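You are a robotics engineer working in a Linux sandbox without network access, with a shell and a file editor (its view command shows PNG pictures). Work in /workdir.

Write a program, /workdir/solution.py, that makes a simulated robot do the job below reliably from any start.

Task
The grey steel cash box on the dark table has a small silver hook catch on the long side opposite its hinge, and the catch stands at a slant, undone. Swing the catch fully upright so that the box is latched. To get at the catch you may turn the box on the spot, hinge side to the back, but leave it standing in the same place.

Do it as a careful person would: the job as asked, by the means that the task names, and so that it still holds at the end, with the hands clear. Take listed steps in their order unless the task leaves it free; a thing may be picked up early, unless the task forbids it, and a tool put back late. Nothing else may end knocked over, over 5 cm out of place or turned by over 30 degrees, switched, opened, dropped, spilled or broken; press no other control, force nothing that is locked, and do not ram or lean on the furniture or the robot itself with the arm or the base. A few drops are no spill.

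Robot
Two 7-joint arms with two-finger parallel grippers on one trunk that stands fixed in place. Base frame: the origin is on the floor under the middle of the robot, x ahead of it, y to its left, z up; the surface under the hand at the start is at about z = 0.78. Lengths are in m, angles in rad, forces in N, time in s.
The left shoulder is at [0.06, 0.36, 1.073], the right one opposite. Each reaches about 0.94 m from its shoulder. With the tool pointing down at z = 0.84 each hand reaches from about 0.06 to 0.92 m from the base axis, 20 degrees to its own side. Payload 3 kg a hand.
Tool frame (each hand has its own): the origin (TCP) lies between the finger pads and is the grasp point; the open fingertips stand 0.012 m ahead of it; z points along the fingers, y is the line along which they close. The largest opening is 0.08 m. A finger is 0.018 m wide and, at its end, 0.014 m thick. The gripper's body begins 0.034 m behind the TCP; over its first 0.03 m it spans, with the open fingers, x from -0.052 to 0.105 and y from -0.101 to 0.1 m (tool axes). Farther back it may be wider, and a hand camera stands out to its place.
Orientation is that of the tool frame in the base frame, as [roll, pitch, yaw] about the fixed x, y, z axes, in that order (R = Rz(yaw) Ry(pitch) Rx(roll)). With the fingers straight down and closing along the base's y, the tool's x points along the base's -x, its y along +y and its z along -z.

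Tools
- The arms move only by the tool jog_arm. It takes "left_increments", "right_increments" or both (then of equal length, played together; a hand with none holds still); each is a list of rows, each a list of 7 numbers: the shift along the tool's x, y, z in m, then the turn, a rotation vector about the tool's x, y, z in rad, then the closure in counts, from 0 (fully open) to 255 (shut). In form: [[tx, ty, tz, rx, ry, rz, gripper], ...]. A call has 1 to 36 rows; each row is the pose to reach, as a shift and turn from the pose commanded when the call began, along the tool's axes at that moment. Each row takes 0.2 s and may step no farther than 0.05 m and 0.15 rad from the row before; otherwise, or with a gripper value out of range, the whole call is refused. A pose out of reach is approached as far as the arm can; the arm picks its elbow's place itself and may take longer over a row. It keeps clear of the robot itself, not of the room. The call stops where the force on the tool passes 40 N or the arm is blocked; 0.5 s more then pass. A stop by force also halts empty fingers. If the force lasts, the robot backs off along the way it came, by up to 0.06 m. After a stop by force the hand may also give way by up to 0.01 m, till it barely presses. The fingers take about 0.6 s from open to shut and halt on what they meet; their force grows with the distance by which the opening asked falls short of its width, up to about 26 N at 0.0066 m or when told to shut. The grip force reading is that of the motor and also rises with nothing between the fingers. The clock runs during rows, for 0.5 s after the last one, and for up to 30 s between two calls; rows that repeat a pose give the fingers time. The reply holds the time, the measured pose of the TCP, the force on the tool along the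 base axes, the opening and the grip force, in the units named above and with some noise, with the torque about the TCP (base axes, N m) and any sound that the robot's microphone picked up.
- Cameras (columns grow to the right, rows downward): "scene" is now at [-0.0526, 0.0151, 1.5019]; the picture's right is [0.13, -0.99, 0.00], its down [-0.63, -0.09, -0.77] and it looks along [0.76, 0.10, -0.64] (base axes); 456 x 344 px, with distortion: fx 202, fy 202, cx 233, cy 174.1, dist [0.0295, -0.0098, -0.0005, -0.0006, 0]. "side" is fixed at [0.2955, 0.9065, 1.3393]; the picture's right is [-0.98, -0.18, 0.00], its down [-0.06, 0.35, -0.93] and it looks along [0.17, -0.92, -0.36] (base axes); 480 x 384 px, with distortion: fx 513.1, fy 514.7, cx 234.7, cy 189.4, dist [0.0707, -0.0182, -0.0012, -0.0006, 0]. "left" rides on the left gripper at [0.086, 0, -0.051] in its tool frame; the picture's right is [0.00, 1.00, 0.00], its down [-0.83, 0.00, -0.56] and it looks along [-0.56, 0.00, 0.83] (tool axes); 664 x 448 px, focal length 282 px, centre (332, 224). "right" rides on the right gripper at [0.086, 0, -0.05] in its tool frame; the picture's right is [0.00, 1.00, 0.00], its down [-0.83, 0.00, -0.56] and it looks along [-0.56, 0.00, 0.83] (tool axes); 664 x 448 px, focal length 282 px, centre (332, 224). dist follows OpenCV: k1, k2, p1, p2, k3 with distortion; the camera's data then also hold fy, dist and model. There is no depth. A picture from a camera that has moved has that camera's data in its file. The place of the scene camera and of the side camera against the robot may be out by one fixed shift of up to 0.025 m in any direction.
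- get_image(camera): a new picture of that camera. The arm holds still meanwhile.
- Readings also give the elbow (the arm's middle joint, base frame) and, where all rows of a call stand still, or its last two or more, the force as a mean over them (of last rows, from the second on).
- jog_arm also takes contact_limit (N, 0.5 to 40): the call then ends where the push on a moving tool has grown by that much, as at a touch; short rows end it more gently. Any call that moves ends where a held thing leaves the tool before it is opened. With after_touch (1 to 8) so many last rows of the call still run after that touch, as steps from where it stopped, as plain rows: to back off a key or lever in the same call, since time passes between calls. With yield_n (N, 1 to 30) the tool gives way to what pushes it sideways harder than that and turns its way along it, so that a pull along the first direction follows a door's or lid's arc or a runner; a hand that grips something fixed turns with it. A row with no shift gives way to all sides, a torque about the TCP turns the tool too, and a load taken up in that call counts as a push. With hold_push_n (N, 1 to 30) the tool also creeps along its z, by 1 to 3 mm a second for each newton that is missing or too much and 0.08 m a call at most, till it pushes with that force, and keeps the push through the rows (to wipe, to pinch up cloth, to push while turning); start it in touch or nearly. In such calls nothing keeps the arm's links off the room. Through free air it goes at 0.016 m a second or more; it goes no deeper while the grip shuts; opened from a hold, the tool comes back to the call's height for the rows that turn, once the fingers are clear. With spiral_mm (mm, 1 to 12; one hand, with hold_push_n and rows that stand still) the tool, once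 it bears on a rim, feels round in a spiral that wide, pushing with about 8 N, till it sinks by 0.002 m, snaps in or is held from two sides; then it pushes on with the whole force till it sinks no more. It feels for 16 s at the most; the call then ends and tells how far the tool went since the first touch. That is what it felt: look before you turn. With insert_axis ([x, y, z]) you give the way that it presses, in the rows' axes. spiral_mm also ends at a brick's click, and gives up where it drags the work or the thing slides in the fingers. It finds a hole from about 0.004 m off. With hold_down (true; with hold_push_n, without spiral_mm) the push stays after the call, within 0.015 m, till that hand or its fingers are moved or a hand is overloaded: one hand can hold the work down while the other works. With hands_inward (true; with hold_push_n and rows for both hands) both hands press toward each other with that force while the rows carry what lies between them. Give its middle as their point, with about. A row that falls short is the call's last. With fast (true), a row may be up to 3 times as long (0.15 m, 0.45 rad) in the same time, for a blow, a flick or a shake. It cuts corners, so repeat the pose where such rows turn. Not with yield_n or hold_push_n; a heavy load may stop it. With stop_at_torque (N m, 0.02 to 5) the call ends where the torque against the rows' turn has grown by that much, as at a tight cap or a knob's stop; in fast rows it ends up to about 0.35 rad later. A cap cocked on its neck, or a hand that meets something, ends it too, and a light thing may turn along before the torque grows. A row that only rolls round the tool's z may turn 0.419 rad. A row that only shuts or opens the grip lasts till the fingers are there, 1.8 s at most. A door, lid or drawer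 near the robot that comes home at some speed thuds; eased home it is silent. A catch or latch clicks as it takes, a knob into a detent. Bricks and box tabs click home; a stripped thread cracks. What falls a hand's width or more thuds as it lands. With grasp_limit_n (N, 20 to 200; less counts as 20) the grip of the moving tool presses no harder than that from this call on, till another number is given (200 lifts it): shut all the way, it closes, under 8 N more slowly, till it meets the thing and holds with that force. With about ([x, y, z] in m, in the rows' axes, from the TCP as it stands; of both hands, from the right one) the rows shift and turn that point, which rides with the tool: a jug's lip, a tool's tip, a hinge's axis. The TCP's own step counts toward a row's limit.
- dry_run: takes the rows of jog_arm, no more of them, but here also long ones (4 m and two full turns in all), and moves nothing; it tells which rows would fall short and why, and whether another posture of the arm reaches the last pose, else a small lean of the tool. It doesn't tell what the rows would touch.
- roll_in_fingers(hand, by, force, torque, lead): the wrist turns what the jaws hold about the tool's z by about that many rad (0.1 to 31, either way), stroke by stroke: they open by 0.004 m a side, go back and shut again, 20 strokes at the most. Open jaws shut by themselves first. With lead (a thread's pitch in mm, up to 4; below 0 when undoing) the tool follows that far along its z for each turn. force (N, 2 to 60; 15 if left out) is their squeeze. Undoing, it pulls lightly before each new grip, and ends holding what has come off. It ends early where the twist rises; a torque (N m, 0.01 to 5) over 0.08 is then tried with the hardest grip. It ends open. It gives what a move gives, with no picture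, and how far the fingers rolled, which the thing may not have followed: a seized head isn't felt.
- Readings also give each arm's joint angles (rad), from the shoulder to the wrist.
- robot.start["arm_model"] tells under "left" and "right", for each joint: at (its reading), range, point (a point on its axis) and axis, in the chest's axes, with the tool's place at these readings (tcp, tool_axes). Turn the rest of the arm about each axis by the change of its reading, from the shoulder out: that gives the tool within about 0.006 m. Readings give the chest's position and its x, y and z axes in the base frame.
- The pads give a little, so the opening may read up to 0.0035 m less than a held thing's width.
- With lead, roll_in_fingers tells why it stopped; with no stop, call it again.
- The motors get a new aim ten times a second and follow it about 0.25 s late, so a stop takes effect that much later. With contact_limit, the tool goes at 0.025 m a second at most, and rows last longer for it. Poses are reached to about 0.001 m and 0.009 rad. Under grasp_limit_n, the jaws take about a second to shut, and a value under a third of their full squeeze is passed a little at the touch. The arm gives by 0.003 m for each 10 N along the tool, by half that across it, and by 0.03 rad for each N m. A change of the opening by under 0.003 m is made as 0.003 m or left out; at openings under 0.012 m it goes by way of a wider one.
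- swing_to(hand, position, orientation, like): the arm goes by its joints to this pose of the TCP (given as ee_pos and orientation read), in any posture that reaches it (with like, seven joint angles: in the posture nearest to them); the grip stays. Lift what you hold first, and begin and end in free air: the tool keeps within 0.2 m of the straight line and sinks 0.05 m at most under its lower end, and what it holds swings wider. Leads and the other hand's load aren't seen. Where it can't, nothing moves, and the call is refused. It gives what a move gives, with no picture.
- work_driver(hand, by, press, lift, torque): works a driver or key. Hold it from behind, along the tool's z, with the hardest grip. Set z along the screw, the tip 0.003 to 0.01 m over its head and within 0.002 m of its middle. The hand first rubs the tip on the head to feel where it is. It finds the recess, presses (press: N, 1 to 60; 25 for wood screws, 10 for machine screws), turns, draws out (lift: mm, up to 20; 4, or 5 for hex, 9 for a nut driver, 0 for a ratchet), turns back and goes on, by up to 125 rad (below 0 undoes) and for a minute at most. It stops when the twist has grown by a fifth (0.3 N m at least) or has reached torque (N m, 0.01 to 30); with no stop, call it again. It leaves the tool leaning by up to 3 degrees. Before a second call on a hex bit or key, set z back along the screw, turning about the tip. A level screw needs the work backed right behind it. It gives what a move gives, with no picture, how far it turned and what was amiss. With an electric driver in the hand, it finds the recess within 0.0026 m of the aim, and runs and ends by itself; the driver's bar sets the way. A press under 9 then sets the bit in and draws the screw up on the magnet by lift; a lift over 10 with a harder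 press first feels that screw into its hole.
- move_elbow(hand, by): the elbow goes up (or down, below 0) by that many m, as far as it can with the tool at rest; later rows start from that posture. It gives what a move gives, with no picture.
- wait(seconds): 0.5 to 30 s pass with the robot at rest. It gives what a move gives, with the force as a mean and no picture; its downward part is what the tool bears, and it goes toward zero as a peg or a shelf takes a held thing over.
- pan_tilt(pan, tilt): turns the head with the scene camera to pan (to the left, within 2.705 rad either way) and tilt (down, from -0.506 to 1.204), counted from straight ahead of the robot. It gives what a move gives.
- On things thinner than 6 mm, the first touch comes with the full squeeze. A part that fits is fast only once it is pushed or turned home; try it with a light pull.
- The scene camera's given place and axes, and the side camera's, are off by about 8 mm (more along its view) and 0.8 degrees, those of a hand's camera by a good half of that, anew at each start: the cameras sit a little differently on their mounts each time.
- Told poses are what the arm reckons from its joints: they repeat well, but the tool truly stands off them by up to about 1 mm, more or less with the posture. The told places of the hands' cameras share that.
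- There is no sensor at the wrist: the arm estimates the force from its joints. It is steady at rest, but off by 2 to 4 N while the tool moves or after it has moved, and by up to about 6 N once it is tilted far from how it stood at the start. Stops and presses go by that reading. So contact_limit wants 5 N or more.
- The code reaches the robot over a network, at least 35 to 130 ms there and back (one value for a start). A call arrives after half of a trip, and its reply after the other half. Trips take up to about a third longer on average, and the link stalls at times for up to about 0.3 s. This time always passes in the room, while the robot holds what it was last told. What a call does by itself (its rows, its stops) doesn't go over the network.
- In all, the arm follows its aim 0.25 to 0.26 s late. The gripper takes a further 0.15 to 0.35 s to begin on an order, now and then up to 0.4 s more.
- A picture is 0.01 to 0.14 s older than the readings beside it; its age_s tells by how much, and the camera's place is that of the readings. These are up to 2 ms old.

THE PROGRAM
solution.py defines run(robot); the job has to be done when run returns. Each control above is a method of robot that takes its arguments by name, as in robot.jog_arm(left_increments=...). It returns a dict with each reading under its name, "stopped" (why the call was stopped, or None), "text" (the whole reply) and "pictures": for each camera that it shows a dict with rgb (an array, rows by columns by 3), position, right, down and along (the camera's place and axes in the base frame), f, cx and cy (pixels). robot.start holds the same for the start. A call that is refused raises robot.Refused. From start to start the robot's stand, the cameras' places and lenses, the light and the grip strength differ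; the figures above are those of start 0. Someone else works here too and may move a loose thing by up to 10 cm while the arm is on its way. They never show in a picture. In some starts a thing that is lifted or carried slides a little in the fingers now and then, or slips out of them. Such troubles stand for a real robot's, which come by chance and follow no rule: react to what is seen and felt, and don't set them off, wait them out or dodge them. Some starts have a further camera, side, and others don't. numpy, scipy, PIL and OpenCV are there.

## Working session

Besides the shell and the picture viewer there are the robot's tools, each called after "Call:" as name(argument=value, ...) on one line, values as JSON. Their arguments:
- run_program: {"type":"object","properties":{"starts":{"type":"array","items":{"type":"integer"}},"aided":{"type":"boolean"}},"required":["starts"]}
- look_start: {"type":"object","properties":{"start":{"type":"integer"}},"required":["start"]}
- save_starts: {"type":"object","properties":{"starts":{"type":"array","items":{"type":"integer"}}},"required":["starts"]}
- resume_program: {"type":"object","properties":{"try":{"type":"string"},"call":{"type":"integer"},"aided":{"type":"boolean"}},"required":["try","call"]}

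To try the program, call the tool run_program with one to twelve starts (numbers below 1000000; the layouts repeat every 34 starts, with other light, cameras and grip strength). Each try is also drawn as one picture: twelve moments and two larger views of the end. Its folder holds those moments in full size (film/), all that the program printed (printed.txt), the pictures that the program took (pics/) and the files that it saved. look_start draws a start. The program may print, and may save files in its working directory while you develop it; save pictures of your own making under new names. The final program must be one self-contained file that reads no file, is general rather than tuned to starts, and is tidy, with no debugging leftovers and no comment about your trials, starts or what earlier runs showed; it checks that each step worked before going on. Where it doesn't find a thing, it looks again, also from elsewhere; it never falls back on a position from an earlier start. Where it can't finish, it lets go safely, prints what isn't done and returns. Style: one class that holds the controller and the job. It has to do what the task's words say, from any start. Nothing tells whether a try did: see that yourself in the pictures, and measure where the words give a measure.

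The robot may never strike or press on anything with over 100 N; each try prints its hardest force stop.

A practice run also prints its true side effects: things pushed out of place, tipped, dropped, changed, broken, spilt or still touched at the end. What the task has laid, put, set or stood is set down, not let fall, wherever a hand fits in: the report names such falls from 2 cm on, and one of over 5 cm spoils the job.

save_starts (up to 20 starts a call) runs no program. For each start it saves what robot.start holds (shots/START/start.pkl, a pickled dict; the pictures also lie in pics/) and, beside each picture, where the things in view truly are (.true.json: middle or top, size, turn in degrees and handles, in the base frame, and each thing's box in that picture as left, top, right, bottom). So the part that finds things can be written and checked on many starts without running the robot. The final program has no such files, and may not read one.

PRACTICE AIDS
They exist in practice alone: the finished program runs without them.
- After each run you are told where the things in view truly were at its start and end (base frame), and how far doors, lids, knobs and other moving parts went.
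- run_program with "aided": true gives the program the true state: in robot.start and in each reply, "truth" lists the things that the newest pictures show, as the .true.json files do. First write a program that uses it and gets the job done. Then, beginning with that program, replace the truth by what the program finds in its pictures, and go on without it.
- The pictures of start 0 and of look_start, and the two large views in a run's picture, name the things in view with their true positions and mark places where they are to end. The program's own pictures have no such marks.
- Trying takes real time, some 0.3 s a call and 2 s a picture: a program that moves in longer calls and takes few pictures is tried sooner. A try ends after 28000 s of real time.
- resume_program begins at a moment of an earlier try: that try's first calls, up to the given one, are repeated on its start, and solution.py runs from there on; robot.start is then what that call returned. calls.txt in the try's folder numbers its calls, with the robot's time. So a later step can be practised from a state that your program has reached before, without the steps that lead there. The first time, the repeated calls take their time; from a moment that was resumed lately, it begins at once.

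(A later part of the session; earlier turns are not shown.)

```bash
cd /workdir; mkdir -p v; cat > mont.py <<'E'
import pickle,cv2,numpy as np,sys
def load(s): return pickle.load(open(f'shots/{s}/start.pkl','rb'))
if __name__=='__main__':
    for cam,n,c in(('scene',12,4),('side',12,4),('left',9,3),('right',9,3)):
        ims=[load(s)['pictures'][cam]['rgb'] for s in range(n)]
        h=max(i.shape[0] for i in ims);w=max(i.shape[1] for i in ims)
        ims=[cv2.copyMakeBorder(i,0,h-i.shape[0],0,w-i.shape[1],0) for i in ims]
        m=np.vstack([np.hstack(ims[i:i+c]) for i in range(0,n,c)])
        cv2.imwrite(f'v/m_{cam}.png',m[...,::-1])
    for s in range(40):
        p=load(s)['pictures']
        print(s,[(c,p[c]['rgb'].shape[:2],p[c]['f'],p[c]['cx'],p[c]['cy'], 'dist' in p[c]) for c in p],p['side']['position'])
E
python3 mont.py
```

```text
0 [('scene', (344, 456), 202.0, 233.0, 174.1, True), ('right', (448, 664), 281.8, 332.0, 224.0, False), ('left', (448, 664), 281.8, 332.0, 224.0, False), ('side', (384, 480), 513.1, 234.7, 189.4, True)] [0.2955 0.9065 1.3393]
1 [('scene', (344, 456), 191.5, 233.0, 174.1, True), ('right', (448, 664), 281.8, 332.0, 224.0, False), ('left', (448, 664), 281.8, 332.0, 224.0, False), ('side', (384, 480), 513.1, 234.7, 189.4, True)] [0.1931 0.671  1.1263]
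2 [('scene', (344, 456), 190.1, 233.0, 174.1, True), ('right', (448, 664), 281.8, 332.0, 224.0, False), ('left', (448, 664), 281.8, 332.0, 224.0, False), ('side', (384, 480), 513.1, 234.7, 189.4, True)] [0.2483 0.6064 1.2015]
3 [('scene', (344, 456), 176.2, 233.0, 174.1, True), ('right', (448, 664), 281.8, 332.0, 224.0, False), ('left', (448, 664), 281.8, 332.0, 224.0, False), ('side', (384, 480), 513.1, 234.7, 189.4, True)] [0.1473 0.592  1.1355]
4 [('scene', (344, 456), 225.7, 233.0, 174.1, True), ('right', (448, 664), 281.8, 332.0, 224.0, False), ('left', (448, 664), 281.8, 332.0, 224.0, False), ('side', (384, 480), 480.4, 234.7, 189.4, True)] [0.346  0.6859 1.2271]
5 [('scene', (344, 456), 235.3, 233.0, 174.1, True), ('right', (448, 664), 281.8, 332.0, 224.0, False), ('left', (448, 664), 281.8, 332.0, 224.0, False), ('side', (384, 480), 513.1, 234.7, 189.4, True)] [0.2585 0.6947 1.1707]
6 [('scene', (344, 456), 174.0, 233.0, 174.1, True), ('right', (448, 664), 281.8, 332.0, 224.0, False), ('left', (448, 664), 281.8, 332.0, 224.0, False), ('side', (384, 480), 513.1, 234.7, 189.4, True)] [0.265  0.55   1.2309]
7 [('scene', (344, 456), 206.2, 233.0, 174.1, True), ('right', (448, 664), 281.8, 332.0, 224.0, False), ('left', (448, 664), 281.8, 332.0, 224.0, False), ('side', (384, 480), 513.1, 234.7, 189.4, True)] [0.3142 0.6423 1.1675]
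8 [('scene', (344, 456), 213.2, 233.0, 174.1, True), ('right', (448, 664), 281.8, 332.0, 224.0, False), ('left', (448, 664), 281.8, 332.0, 224.0, False), ('side', (384, 480), 513.1, 234.7, 189.4, True)] [0.1827 0.6483 1.1795]
9 [('scene', (344, 456), 209.9, 233.0, 174.1, True), ('right', (448, 664), 281.8, 332.0, 224.0, False), ('left', (448, 664), 281.8, 332.0, 224.0, False), ('side', (384, 480), 513.1, 234.7, 189.4, True)] [0.3196 0.6041 1.2476]
10 [('scene', (344, 456), 234.4, 233.0, 174.1, True), ('right', (448, 664), 281.8, 332.0, 224.0, False), ('left', (448, 664), 281.8, 332.0, 224.0, False), ('side', (384, 480), 499.5, 234.7, 189.4, True)] [0.2482 0.6872 1.1658]
11 [('scene', (344, 456), 211.2, 233.0, 174.1, True), ('right', (448, 664), 281.8, 332.0, 224.0, False), ('left', (448, 664), 281.8, 332.0, 224.0, False), ('side', (384, 480), 513.1, 234.7, 189.4, True)] [0.947  0.4081 1.0629]
12 [('scene', (344, 456), 225.6, 233.0, 174.1, True), ('right', (448, 664), 281.8, 332.0, 224.0, False), ('left', (448, 664), 281.8, 332.0, 224.0, False), ('side', (384, 480), 513.1, 234.7, 189.4, True)] [0.0803 0.4986 1.1564]
13 [('scene', (344, 456), 232.4, 233.0, 174.1, True), ('right', (448, 664), 281.8, 332.0, 224.0, False), ('left', (448, 664), 281.8, 332.0, 224.0, False), ('side', (384, 480), 513.1, 234.7, 189.4, True)] [0.1353 0.5822 1.1691]
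14 [('scene', (344, 456), 224.6, 233.0, 174.1, True), ('right', (448, 664), 281.8, 332.0, 224.0, False), ('left', (448, 664), 281.8, 332.0, 224.0, False), ('side', (384, 480), 513.1, 234.7, 189.4, True)] [0.9389 0.3955 1.1453]
15 [('scene', (344, 456), 200.8, 233.0, 174.1, True), ('right', (448, 664), 281.8, 332.0, 224.0, False), ('left', (448, 664), 281.8, 332.0, 224.0, False), ('side', (384, 480), 513.1, 234.7, 189.4, True)] [0.3122 0.6118 1.1994]
16 [('scene', (344, 456), 178.6, 233.0, 174.1, True), ('right', (448, 664), 281.8, 332.0, 224.0, False), ('left', (448, 664), 281.8, 332.0, 224.0, False), ('side', (384, 480), 513.1, 234.7, 189.4, True)] [0.0789 0.6408 1.1899]
17 [('scene', (344, 456), 189.9, 233.0, 174.1, True), ('right', (448, 664), 281.8, 332.0, 224.0, False), ('left', (448, 664), 281.8, 332.0, 224.0, False), ('side', (384, 480), 513.1, 234.7, 189.4, True)] [0.1509 0.6589 1.1751]
18 [('scene', (344, 456), 218.2, 233.0, 174.1, True), ('right', (448, 664), 281.8, 332.0, 224.0, False), ('left', (448, 664), 281.8, 332.0, 224.0, False), ('side', (384, 480), 513.1, 234.7, 189.4, True)] [0.4294 0.6195 1.078 ]
19 [('scene', (344, 456), 191.9, 233.0, 174.1, True), ('right', (448, 664), 281.8, 332.0, 224.0, False), ('left', (448, 664), 281.8, 332.0, 224.0, False), ('side', (384, 480), 513.1, 234.7, 189.4, True)] [0.1938 0.9861 1.2039]
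20 [('scene', (344, 456), 210.7, 233.0, 174.1, True), ('right', (448, 664), 281.8, 332.0, 224.0, False), ('left', (448, 664), 281.8, 332.0, 224.0, False), ('side', (384, 480), 513.1, 234.7, 189.4, True)] [0.2327 0.5666 1.2027]
21 [('scene', (344, 456), 209.5, 233.0, 174.1, True), ('right', (448, 664), 281.8, 332.0, 224.0, False), ('left', (448, 664), 281.8, 332.0, 224.0, False), ('side', (384, 480), 513.1, 234.7, 189.4, True)] [0.1735 0.4942 1.1934]
22 [('scene', (344, 456), 211.8, 233.0, 174.1, True), ('right', (448, 664), 281.8, 332.0, 224.0, False), ('left', (448, 664), 281.8, 332.0, 224.0, False), ('side', (384, 480), 513.1, 234.7, 189.4, True)] [0.1997 0.6492 1.1568]
23 [('scene', (344, 456), 187.8, 233.0, 174.1, True), ('right', (448, 664), 281.8, 332.0, 224.0, False), ('left', (448, 664), 281.8, 332.0, 224.0, False), ('side', (384, 480), 513.1, 234.7, 189.4, True)] [0.2506 0.6317 1.0916]
24 [('scene', (344, 456), 195.1, 233.0, 174.1, True), ('right', (448, 664), 281.8, 332.0, 224.0, False), ('left', (448, 664), 281.8, 332.0, 224.0, False), ('side', (384, 480), 513.1, 234.7, 189.4, True)] [0.0183 0.9171 1.3064]
25 [('scene', (344, 456), 233.9, 233.0, 174.1, True), ('right', (448, 664), 281.8, 332.0, 224.0, False), ('left', (448, 664), 281.8, 332.0, 224.0, False), ('side', (384, 480), 513.1, 234.7, 189.4, True)] [0.205  0.6273 1.0739]
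26 [('scene', (344, 456), 177.4, 233.0, 174.1, True), ('right', (448, 664), 281.8, 332.0, 224.0, False), ('left', (448, 664), 281.8, 332.0, 224.0, False), ('side', (384, 480), 513.1, 234.7, 189.4, True)] [0.1293 0.5855 1.1911]
27 [('scene', (344, 456), 195.9, 233.0, 174.1, True), ('right', (448, 664), 281.8, 332.0, 224.0, False), ('left', (448, 664), 281.8, 332.0, 224.0, False), ('side', (384, 480), 513.1, 234.7, 189.4, True)] [0.3951 0.6272 1.1562]
28 [('scene', (344, 456), 214.0, 233.0, 174.1, True), ('right', (448, 664), 281.8, 332.0, 224.0, False), ('left', (448, 664), 281.8, 332.0, 224.0, False), ('side', (384, 480), 513.1, 234.7, 189.4, True)] [0.2032 0.6873 1.0735]
29 [('scene', (344, 456), 211.0, 233.0, 174.1, True), ('right', (448, 664), 281.8, 332.0, 224.0, False), ('left', (448, 664), 281.8, 332.0, 224.0, False), ('side', (384, 480), 513.1, 234.7, 189.4, True)] [0.1066 0.6086 1.2002]
30 [('scene', (344, 456), 174.8, 233.0, 174.1, True), ('right', (448, 664), 281.8, 332.0, 224.0, False), ('left', (448, 664), 281.8, 332.0, 224.0, False), ('side', (384, 480), 513.1, 234.7, 189.4, True)] [0.3594 0.7234 1.1349]
31 [('scene', (344, 456), 174.1, 233.0, 174.1, True), ('right', (448, 664), 281.8, 332.0, 224.0, False), ('left', (448, 664), 281.8, 332.0, 224.0, False), ('side', (384, 480), 512.7, 234.7, 189.4, True)] [0.2102 0.7135 1.1476]
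32 [('scene', (344, 456), 196.8, 233.0, 174.1, True), ('right', (448, 664), 281.8, 332.0, 224.0, False), ('left', (448, 664), 281.8, 332.0, 224.0, False), ('side', (384, 480), 513.1, 234.7, 189.4, True)] [0.148  0.6306 1.1446]
33 [('scene', (344, 456), 225.0, 233.0, 174.1, True), ('right', (448, 664), 281.8, 332.0, 224.0, False), ('left', (448, 664), 281.8, 332.0, 224.0, False), ('side', (384, 480), 513.1, 234.7, 189.4, True)] [0.1325 0.5594 1.2177]
34 [('scene', (344, 456), 190.8, 233.0, 174.1, True), ('right', (448, 664), 281.8, 332.0, 224.0, False), ('left', (448, 664), 281.8, 332.0, 224.0, False), ('side', (384, 480), 513.1, 234.7, 189.4, True)] [0.0931 0.5282 1.2179]
35 [('scene', (344, 456), 222.8, 233.0, 174.1, True), ('right', (448, 664), 281.8, 332.0, 224.0, False), ('left', (448, 664), 281.8, 332.0, 224.0, False), ('side', (384, 480), 513.1, 234.7, 189.4, True)] [0.0557 0.9615 1.3741]
36 [('scene', (344, 456), 203.7, 233.0, 174.1, True), ('right', (448, 664), 281.8, 332.0, 224.0, False), ('left', (448, 664), 281.8, 332.0, 224.0, False), ('side', (384, 480), 513.1, 234.7, 189.4, True)] [0.1798 0.6615 1.0676]
37 [('scene', (344, 456), 190.8, 233.0, 174.1, True), ('right', (448, 664), 281.8, 332.0, 224.0, False), ('left', (448, 664), 281.8, 332.0, 224.0, False), ('side', (384, 480), 513.1, 234.7, 189.4, True)] [0.1358 0.5734 1.2262]
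38 [('scene', (344, 456), 178.4, 233.0, 174.1, True), ('right', (448, 664), 281.8, 332.0, 224.0, False), ('left', (448, 664), 281.8, 332.0, 224.0, False), ('side', (384, 480), 513.1, 234.7, 189.4, True)] [0.8765 0.4466 1.0731]
39 [('scene', (344, 456), 175.2, 233.0, 174.1, True), ('right', (448, 664), 281.8, 332.0, 224.0, False), ('left', (448, 664), 281.8, 332.0, 224.0, False), ('side', (384, 480), 513.1, 234.7, 189.4, True)] [0.1409 1.0295 1.1781]
```

View /workdir/v/m_scene.png

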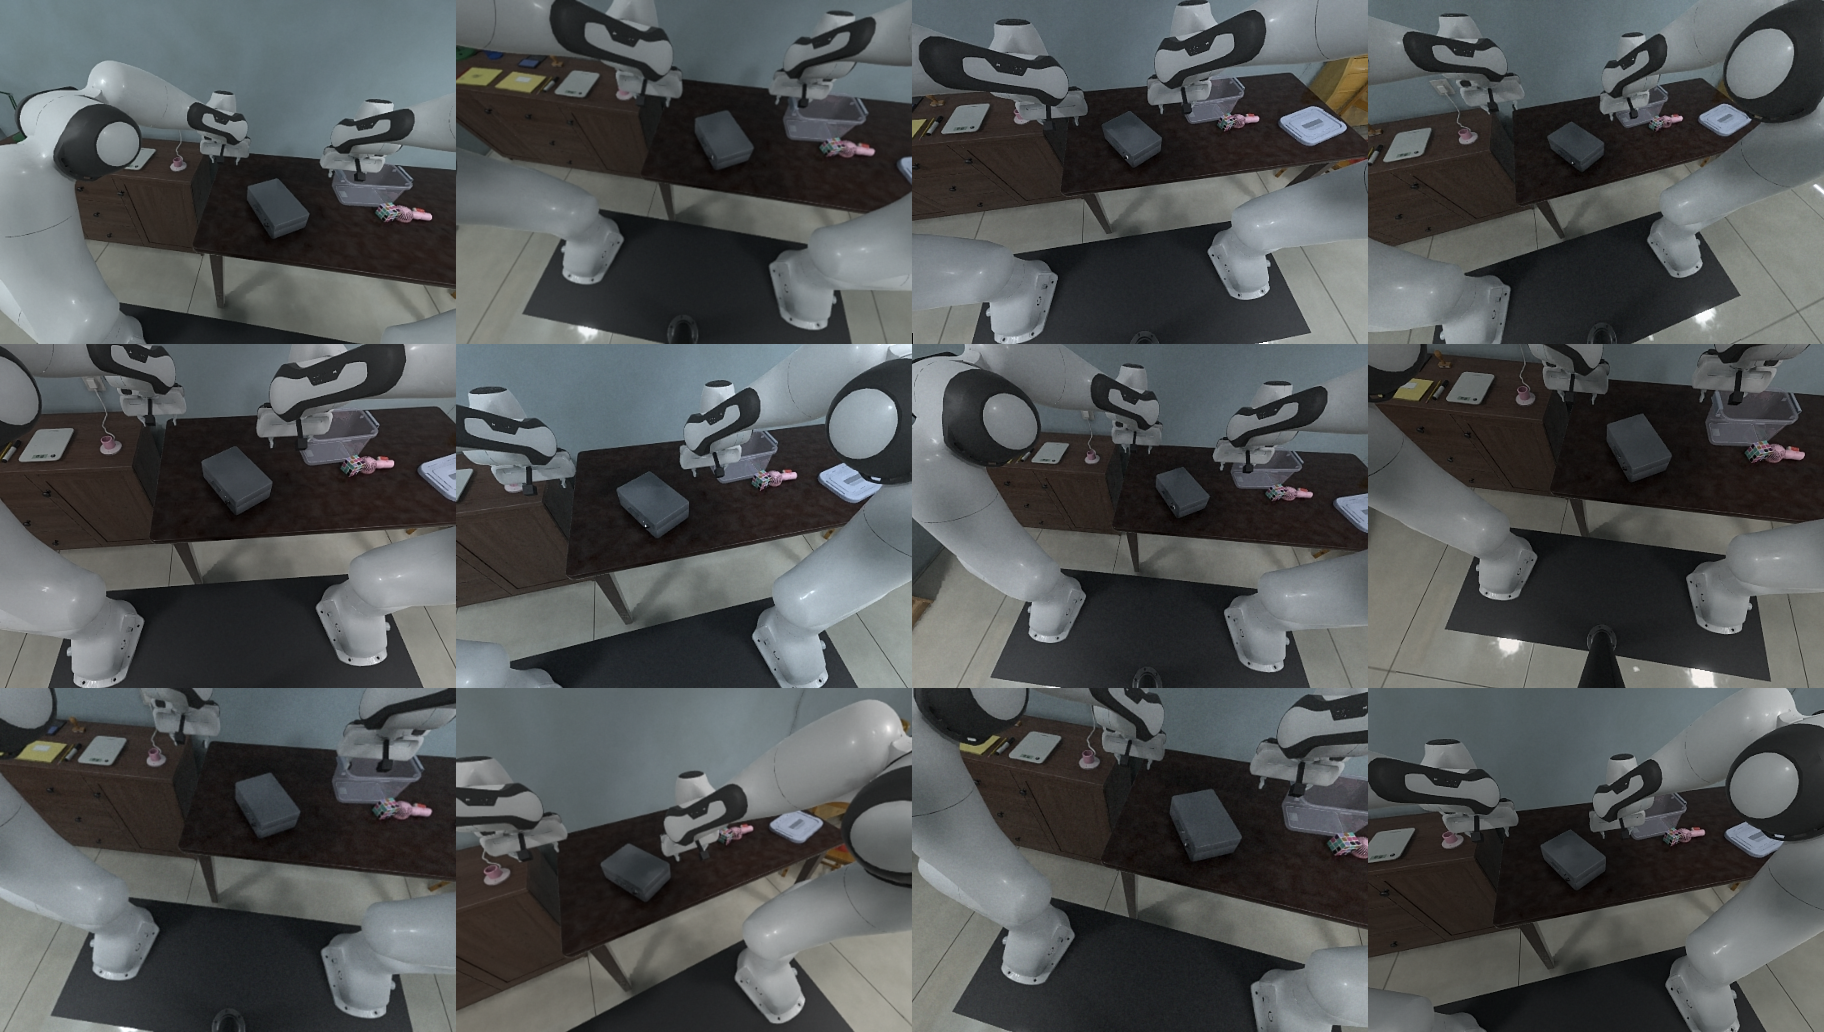

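View /workdir/v/m_left.png

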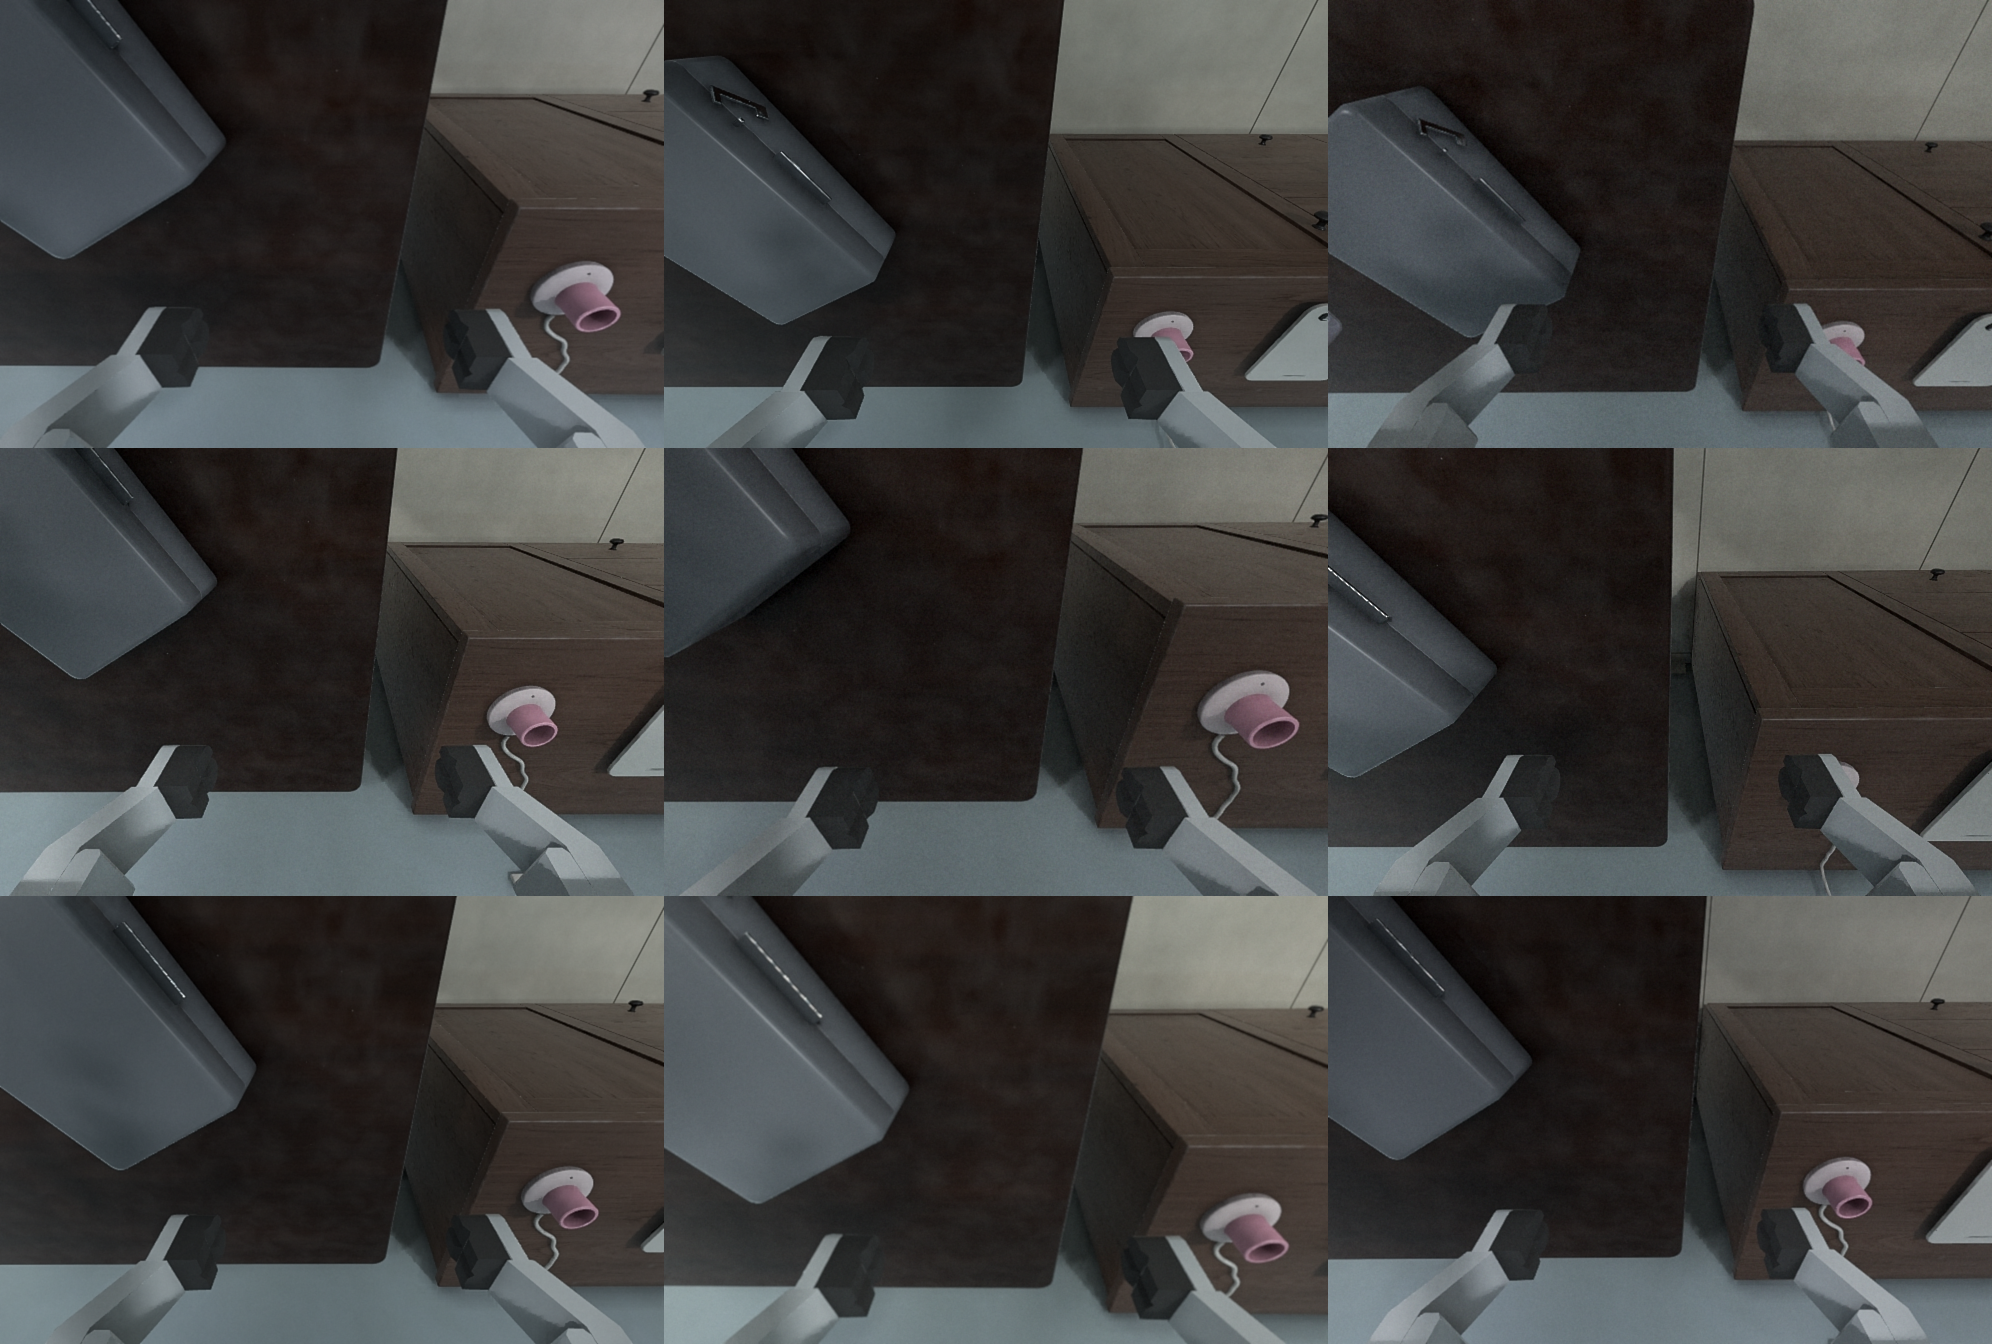

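View /workdir/v/m_side.png

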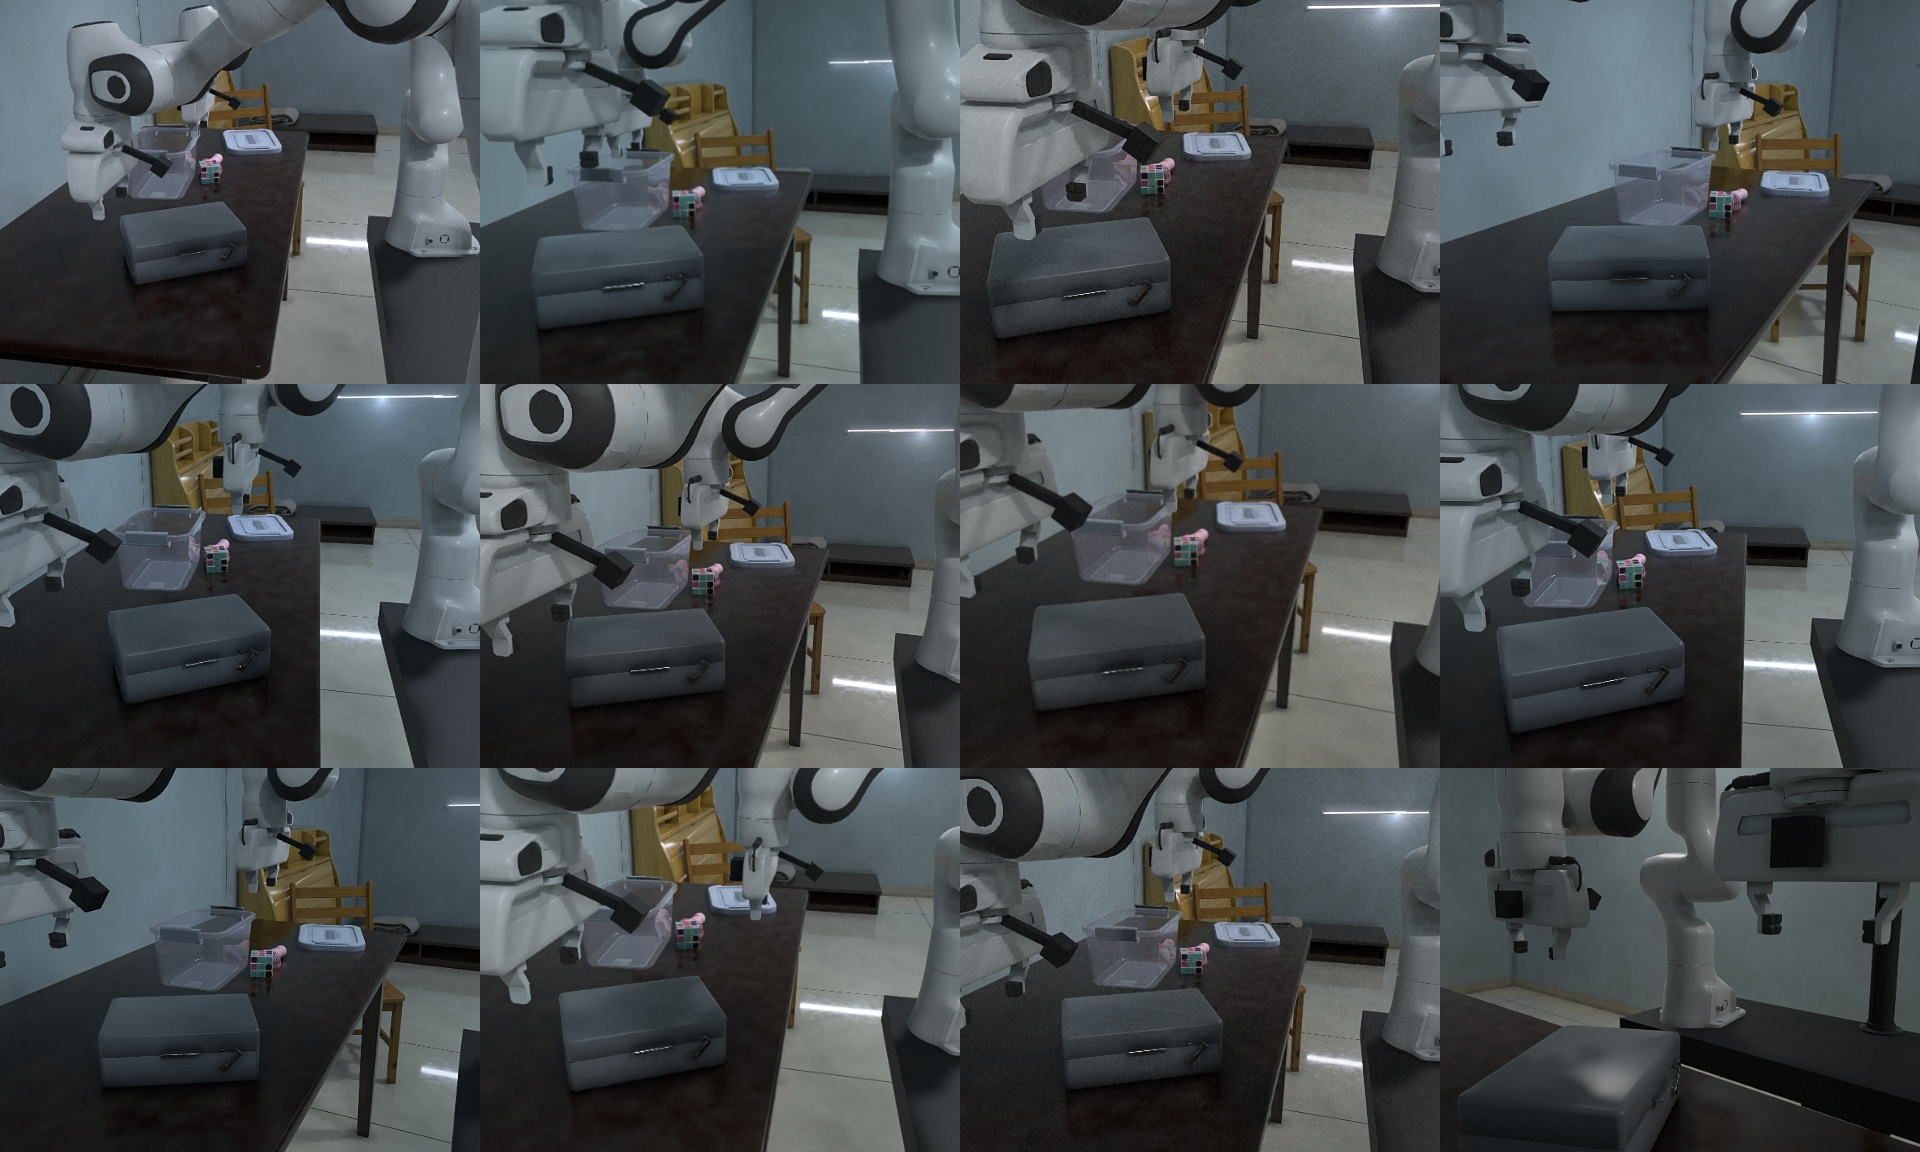

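```bash
cd /workdir; cat > lib.py <<'E'
import numpy as np, pickle
from scipy.spatial.transform import Rotation as Rot
UP=np.array([0,0,1.])
class Base:
    def __init__(s,robot):
        s.r=robot; s.last=robot.start; s.grip={'left':0,'right':0}; s.k=0
    def pose(s,h='left'):
        return np.array(s.last[h+'_ee_pos']),Rot.from_euler('xyz',s.last[h+'_orientation']).as_matrix()
    def move(s,p,R,h='left',grip=None,step=0.035,rstep=0.12,hold=0,**kw):
        if grip is not None: s.grip[h]=grip
        p0,R0=s.pose(h)
        d=R0.T@(p-p0); w=Rot.from_matrix(R0.T@R).as_rotvec()
        n=int(max(1,np.ceil(np.linalg.norm(d)/step),np.ceil(np.linalg.norm(w)/rstep)))
        assert n+hold<=36,n
        rows=[[*map(float,d*i/n),*map(float,w*i/n),s.grip[h]] for i in list(range(1,n+1))+[n]*hold]
        s.last=s.r.jog_arm(**{h+'_increments':rows},**kw)
        p1,R1=s.pose(h)
        print('move t',s.last['time'],'err',np.round(p1-p,4),'rot',np.round(Rot.from_matrix(R1.T@R).as_rotvec(),3),'F',s.last[h+'_force'],'stop',s.last['stopped'],list(s.last.get('pictures',{})))
        return s.last
    def snap(s,cam='left',name=None):
        r=s.r.get_image(camera=cam)
        s.k+=1
        pickle.dump(r,open(f'snap_{s.k:02d}_{name or cam}.pkl','wb'))
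        return r
def tool(n,tilt):
    z=-UP*np.cos(tilt)-n*np.sin(tilt); x=n*np.cos(tilt)-UP*np.sin(tilt)
    return np.column_stack([x,np.cross(z,x),z])
E
cat lib.py > solution.py; cat >> solution.py <<'E'
def run(robot):
    b=Base(robot)
    T={t['name']:t for t in robot.start['truth']}
    c=np.array(T['cash box']['centre']);c[2]=0.78;y=np.radians(T['cash box']['yaw'])
    u=np.array([np.cos(y),np.sin(y),0]);n=np.cross(u,UP)
    print(c,u,n)
    P=lambda a,bb,z:c+a*u+bb*n+z*UP
    r=b.move(P(0.0,0.10,0.26),tool(n,0));print(r['text'],r.keys()); r=b.snap();print(r['text'],r.keys())
    b.move(P(0.0,0.16,0.18),tool(n,0.35));b.snap()
    b.move(P(0.07,0.15,0.10),tool(n,0.35));b.snap()
    b.move(P(0.07,0.115,0.055),tool(n,0.35));b.snap();b.snap('side');b.snap('scene')
    b.move(P(0.07,0.11,0.045),tool(n,0.5));b.snap()
    b.move(P(0.04,0.11,0.045),tool(n,0.5));b.snap()
    b.move(P(0.10,0.11,0.045),tool(n,0.5));b.snap()
    b.move(P(0.07,0.12,0.12),tool(n,0.0));b.snap()
    b.move(P(0.07,0.05,0.125),tool(n,0.0));b.snap()
    b.move(P(0.07,0.12,0.14),tool(n,0.0))
    b.move(P(0.12,0.115,0.055),tool(n,0.35),grip=255,hold=4);b.snap();b.snap('side')
    print(b.last['text'])
    b.move(P(0.12,0.15,0.2),tool(n,0.35))
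E
```

```text
(no output)
```

Call:
run_program(starts=[0], aided=true)

```text
start 0: the program ran to its end; ended at 18 s after 25 calls; force stops 0; side effects: none; picture: runs/003_start0/film.png
truly, at the start (base frame, m): cash box catch middle [0.488, -0.062, 0.821], turned to 42.0 degrees (shut 0.0, open 80.0); storage box left latch middle [0.769, -0.386, 0.926], turned to -0.0 degrees (shut 0.0, open 120.0); cash box lid middle [0.599, -0.099, 0.861], turned to -0.0 degrees (shut 0.0, open 105.0); storage box middle [0.78, -0.531, 0.855], turned -86.0 degrees; cash box middle [0.6, -0.1, 0.806], turned -150.0 degrees; puzzle cube top layer middle [0.653, -0.602, 0.828], turned to 0.0 degrees (shut 0.0, open 360.0); puzzle cube middle layer middle [0.653, -0.602, 0.808], turned to 0.0 degrees (shut 0.0, open 360.0); puzzle cube middle [0.653, -0.602, 0.789], turned -69.0 degrees; storage box right latch middle [0.791, -0.679, 0.927], turned to 11.0 degrees (shut 0.0, open 120.0); hand fan rotor middle [0.666, -0.673, 0.795], turned to 0.0 degrees (shut 0.0, open 360.0); charging stand middle [0.85, 0.45, 0.826], turned -90.0 degrees; hand fan middle [0.664, -0.709, 0.802], turned -93.0 degrees
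truly, at the end (base frame, m): cash box catch middle [0.488, -0.062, 0.821], turned to 42.0 degrees (shut 0.0, open 80.0); storage box left latch middle [0.769, -0.386, 0.926], turned to -0.0 degrees (shut 0.0, open 120.0); cash box lid middle [0.599, -0.099, 0.861], turned to -0.0 degrees (shut 0.0, open 105.0); cash box middle [0.6, -0.1, 0.806], turned -150.0 degrees; storage box middle [0.78, -0.531, 0.855], turned -86.0 degrees; puzzle cube top layer middle [0.653, -0.602, 0.828], turned to 0.0 degrees (shut 0.0, open 360.0); puzzle cube middle layer middle [0.653, -0.602, 0.808], turned to 0.0 degrees (shut 0.0, open 360.0); puzzle cube middle [0.653, -0.602, 0.789], turned -69.0 degrees; storage box right latch middle [0.791, -0.679, 0.927], turned to 11.0 degrees (shut 0.0, open 120.0); hand fan rotor middle [0.666, -0.673, 0.795], turned to 0.0 degrees (shut 0.0, open 360.0); hand fan middle [0.664, -0.709, 0.802], turned -93.0 degrees
truly, parts that move: cash box catch turns from 0 (shut) to 80 (open) degrees: 42 at the start, 42 to 42 on the way, 42 at the end; storage box left latch turns from 0 (shut) to 120 (open) degrees: -0 at the start, -0 to -0 on the way, -0 at the end; cash box lid turns from 0 (shut) to 105 (open) degrees: -0 at the start, -0 to -0 on the way, -0 at the end; puzzle cube top layer turns from 0 (shut) to 360 (open) degrees: 0 at the start, 0 to 0 on the way, 0 at the end; puzzle cube middle layer turns from 0 (shut) to 360 (open) degrees: 0 at the start, 0 to 0 on the way, 0 at the end; storage box right latch turns from 0 (shut) to 120 (open) degrees: 11 at the start, 11 to 11 on the way, 11 at the end; hand fan rotor turns from 0 (shut) to 360 (open) degrees: 0 at the start, 0 to 0 on the way, 0 at the end
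an, tilt: [0.134, 0.695] dict_keys(['stopped', 'text', 'time', 'left_ee_pos', 'left_orientation', 'left_force', 'left_moment', 'left_grip_width', 'left_grip_force', 'left_joint angles', 'left_elbow', 'right_ee_pos', 'right_orientation', 'right_force', 'right_moment', 'right_grip_width', 'right_grip_force', 'right_joint angles', 'right_elbow', "left joints allow a turn about the tool's z of", 'chest position', 'chest axes', 'head pan, tilt', 'truth', 'pictures'])
taken dict_keys(['stopped', 'text', 'taken', 'truth', 'pictures'])
move t 3.8 err [ 0.     -0.0005  0.    ] rot [-0.     0.006  0.003] F [0.1, -1.7, 0.4] stop None []
move t 5.3 err [-0.0008 -0.0001  0.0004] rot [-0.001 -0.003  0.001] F [1.5, -0.2, 0.0] stop None []
move t 6.5 err [-0.0003 -0.0001 -0.0004] rot [-0.002 -0.004 -0.002] F [0.0, 0.5, -0.6] stop None []
move t 7.9 err [0.0003 0.0002 0.0005] rot [ 0.002  0.003 -0.003] F [-0.9, -0.4, -1.2] stop None []
move t 9.0 err [ 0.      0.0001 -0.    ] rot [0.002 0.001 0.001] F [-0.9, 2.1, -1.3] stop None []
move t 10.2 err [-0.0002  0.0007 -0.    ] rot [0.004 0.003 0.005] F [1.1, -0.2, -0.7] stop None []
move t 11.9 err [ 0.0008 -0.001   0.    ] rot [-0.004 -0.002 -0.003] F [0.8, 0.4, -1.3] stop None []
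move t 13.1 err [ 0.0001 -0.     -0.0005] rot [-0.004 -0.004 -0.003] F [1.4, -0.2, -2.0] stop None []
move t 14.4 err [-0.0007 -0.     -0.0004] rot [0.002 0.004 0.002] F [0.6, -2.4, -1.4] stop None []
move t 16.4 err [ 0.0001  0.0001 -0.    ] rot [ 0.001 -0.004 -0.001] F [0.6, -0.2, -0.2] stop None []
time: 16.4
left_ee_pos: [0.4387, -0.0603, 0.835]
left_orientation: [3.14, 0.346, 2.093]
left_force: [0.6, -0.2, -0.2]
left_mean force: [0.49, -0.21, -0.12]
left_moment: [-0.13, -0.01, 0.14]
left_grip_width: 0.0
left_grip_force: 20.5
left_joint angles: [0.691, 0.41, 0.164, 2.367, 0.216, 0.031, -0.435]
left_elbow: [0.2059, 0.2221, 1.33]
right_ee_pos: [0.6123, -0.3367, 1.0217]
right_orientation: [-3.142, 0.0, 3.142]
right_force: [-0.1, 0.4, -0.1]
right_mean force: [-0.34, 0.43, -0.09]
right_moment: [0.24, 0.06, 0.13]
right_grip_width: 0.08
right_grip_force: 0.0
right_joint angles: [0.045, 0.066, -0.003, 2.119, 0.0, 0.956, 0.042]
right_elbow: [0.1629, -0.356, 1.3832]
left joints allow a turn about the tool's z of: [4.363, -3.142]
chest position: [0.0, -0.0, 1.073]
chest axes: [[1.0, 0.0, 0.0], [0.0, 1.0, 0.0], [0.0, 0.0, 1.0]]
head pan, tilt: [0.134, 0.695]
move t 18.3 err [ 0.     -0.      0.0001] rot [ 0.003 -0.001 -0.001] F [0.3, 0.2, 0.3] stop None []
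```

```bash
cd /workdir; ls runs/003_start0 runs/003_start0/*/; head -c 2500 runs/003_start0/printed.txt; cat runs/003_start0/calls.txt | cut -c1-150; cat > grid.py <<'E'
import sys,cv2,numpy as np
out,c,gamma=sys.argv[1],int(sys.argv[2]),float(sys.argv[3]);ims=[cv2.imread(f) for f in sys.argv[4:]]
h=max(i.shape[0] for i in ims);w=max(i.shape[1] for i in ims)
ims=[cv2.copyMakeBorder(i,0,h-i.shape[0],0,w-i.shape[1],0) for i in ims]
while len(ims)%c: ims.append(ims[0]*0)
m=np.vstack([np.hstack(ims[i:i+c]) for i in range(0,len(ims),c)])
cv2.imwrite(out,(255*(m/255.)**gamma).astype(np.uint8))
E
python3 grid.py v/g.png 3 0.7 runs/003_start0/pics/*left.png
```

```text
runs/003_start0:
calls.txt
film
film.png
pics
printed.txt
snap_01_left.pkl
snap_02_left.pkl
snap_03_left.pkl
snap_04_left.pkl
snap_05_side.pkl
snap_06_scene.pkl
snap_07_left.pkl
snap_08_left.pkl
snap_09_left.pkl
snap_10_left.pkl
snap_11_left.pkl
snap_12_left.pkl
snap_13_side.pkl
solution.py

runs/003_start0/film/:
00_0s.png
01_0s.png
02_5s.png
03_5s.png
04_7s.png
05_7s.png
06_12s.png
07_12s.png
08_18s.png
09_18s.png
10_18s.png
11_18s.png

runs/003_start0/pics/:
000_left.json
000_left.png
000_right.json
000_right.png
000_scene.json
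000_scene.png
000_side.json
000_side.png
002_left.json
002_left.png
004_left.json
004_left.png
007_left.json
007_left.png
009_left.json
009_left.png
010_side.json
010_side.png
011_scene.json
011_scene.png
013_left.json
013_left.png
015_left.json
015_left.png
017_left.json
017_left.png
020_left.json
020_left.png
022_left.json
022_left.png
025_left.json
025_left.png
026_side.json
026_side.png
[ 0.6  -0.1   0.78] [-0.8660254 -0.5        0.       ] [-0.5        0.8660254  0.       ]
move t 2.4 err [ 0.0001  0.0006 -0.0003] rot [ 0.002 -0.002 -0.002] F [-1.2, -0.3, -1.6] stop None []
time: 2.4
left_ee_pos: [0.5501, -0.0128, 1.0397]
left_orientation: [3.14, -0.002, 2.092]
left_force: [-1.2, -0.3, -1.6]
left_moment: [0.12, -0.06, 0.09]
left_grip_width: 0.08
left_grip_force: 0.1
left_joint angles: [0.382, 0.239, 0.291, 1.848, -0.082, 1.065, -0.344]
left_elbow: [0.1919, 0.2809, 1.361]
right_ee_pos: [0.6124, -0.3368, 1.0217]
right_orientation: [-3.142, 0.0, 3.142]
right_force: [-0.8, 0.1, -0.4]
right_moment: [0.05, -0.13, 0.04]
right_grip_width: 0.08
right_grip_force: 0.0
right_joint angles: [0.045, 0.066, -0.003, 2.119, 0.0, 0.956, 0.042]
right_elbow: [0.1629, -0.356, 1.3832]
left joints allow a turn about the tool's z of: [3.316, -2.443]
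chest position: [0.0001, 0.0001, 1.073]
chest axes: [[1.0, 0.0, -0.0001], [0.0, 1.0, -0.0001], [0.0001, 0.0001, 1.0]]
head pan, tilt: [0.134, 0.695] dict_keys(['stopped', 'text', 'time', 'left_ee_pos', 'left_orientation', 'left_force', 'left_moment', 'left_grip_width', 'left_grip_force', 'left_joint angles', 'left_elbow', 'right_ee_pos', 'right_orientation', 'right_force', 'right_moment', 'right_grip_width', 'right_grip_force', 'right_joint angles', 'right_elbow', "left joints allow a turn about the tool's z of", 'chest position', 'chest axes', 'head pan, tilt', 'truth', 'pictures'])
taken dict_keys(['stopped', 'text', 'taken', 'truth', 'pictures'])
move t 3.8 err [ 0.     -0.0005  0.    ] rot [-0.     0.006  0.003] F [0.1, -1.7, 0.4] stop None []
move t 5.3 err [-0.0008 -0.0001  0.0004] rot [-0.001 -0.003  0.001] F [1.5, -0.2, 0.0] stop None []
move t 6.5 err [-0.0003 -0.0001 -0.0004] rot [-0.002 -0.004 -0.002] F [0.0, 0.5, -0.6] stop None []
move t 7.9 err [0.0003 0.0002 0.0005] rot [ 0.002  0.003 -0.003] F [-0.9, -0.4, -1.2] stop None []
move t 9.0 err [ 0.      0.0001 -0.    ] rot [0.002 0.001 0.001] F [-0.9, 2.1, -1.3] stop None []
move t 10.2 err [-0.0002  0.0007 -0.    ] rot [0.004 0.003 0.005] F [1.1, -0.2, -0.7] stop None []
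move t 11.9 err [ 0.0008 -0.001   0.    ] rot [-0.004 -0.002 -0.003] F [0.8, 0.4, -1.3] stop None []
move t 13.1 err [ 0.0001 -0.     -0.0005] rot [-0.004 -0.004 -0.003] F [1.4, -0.2, -2.0] stop None []
move t 14.4 err [-0.0007 -0.     -0.0004] rot [0.002 0.004 0.002] F [0.6, -2.4, -1.4] stop None []
move t 16.4 err [ 0.0001  0.0001 -0.    ] rot [ 0.001 -0.004 -0.001] F [0.6, -0.2, -0.2]1 2.4 s jog_arm
2 2.5 s get_image
3 3.8 s jog_arm
4 3.9 s get_image
5 5.3 s jog_arm
6 5.4 s get_image
7 6.5 s jog_arm
8 6.6 s get_image
9 6.7 s get_image
10 6.9 s get_image
11 7.9 s jog_arm
12 8.0 s get_image
13 9.0 s jog_arm
14 9.2 s get_image
15 10.2 s jog_arm
16 10.3 s get_image
17 11.9 s jog_arm
18 12.1 s get_image
19 13.1 s jog_arm
20 13.2 s get_image
21 14.4 s jog_arm
22 16.4 s jog_arm
23 16.6 s get_image
24 16.7 s get_image
25 18.3 s jog_arm
```

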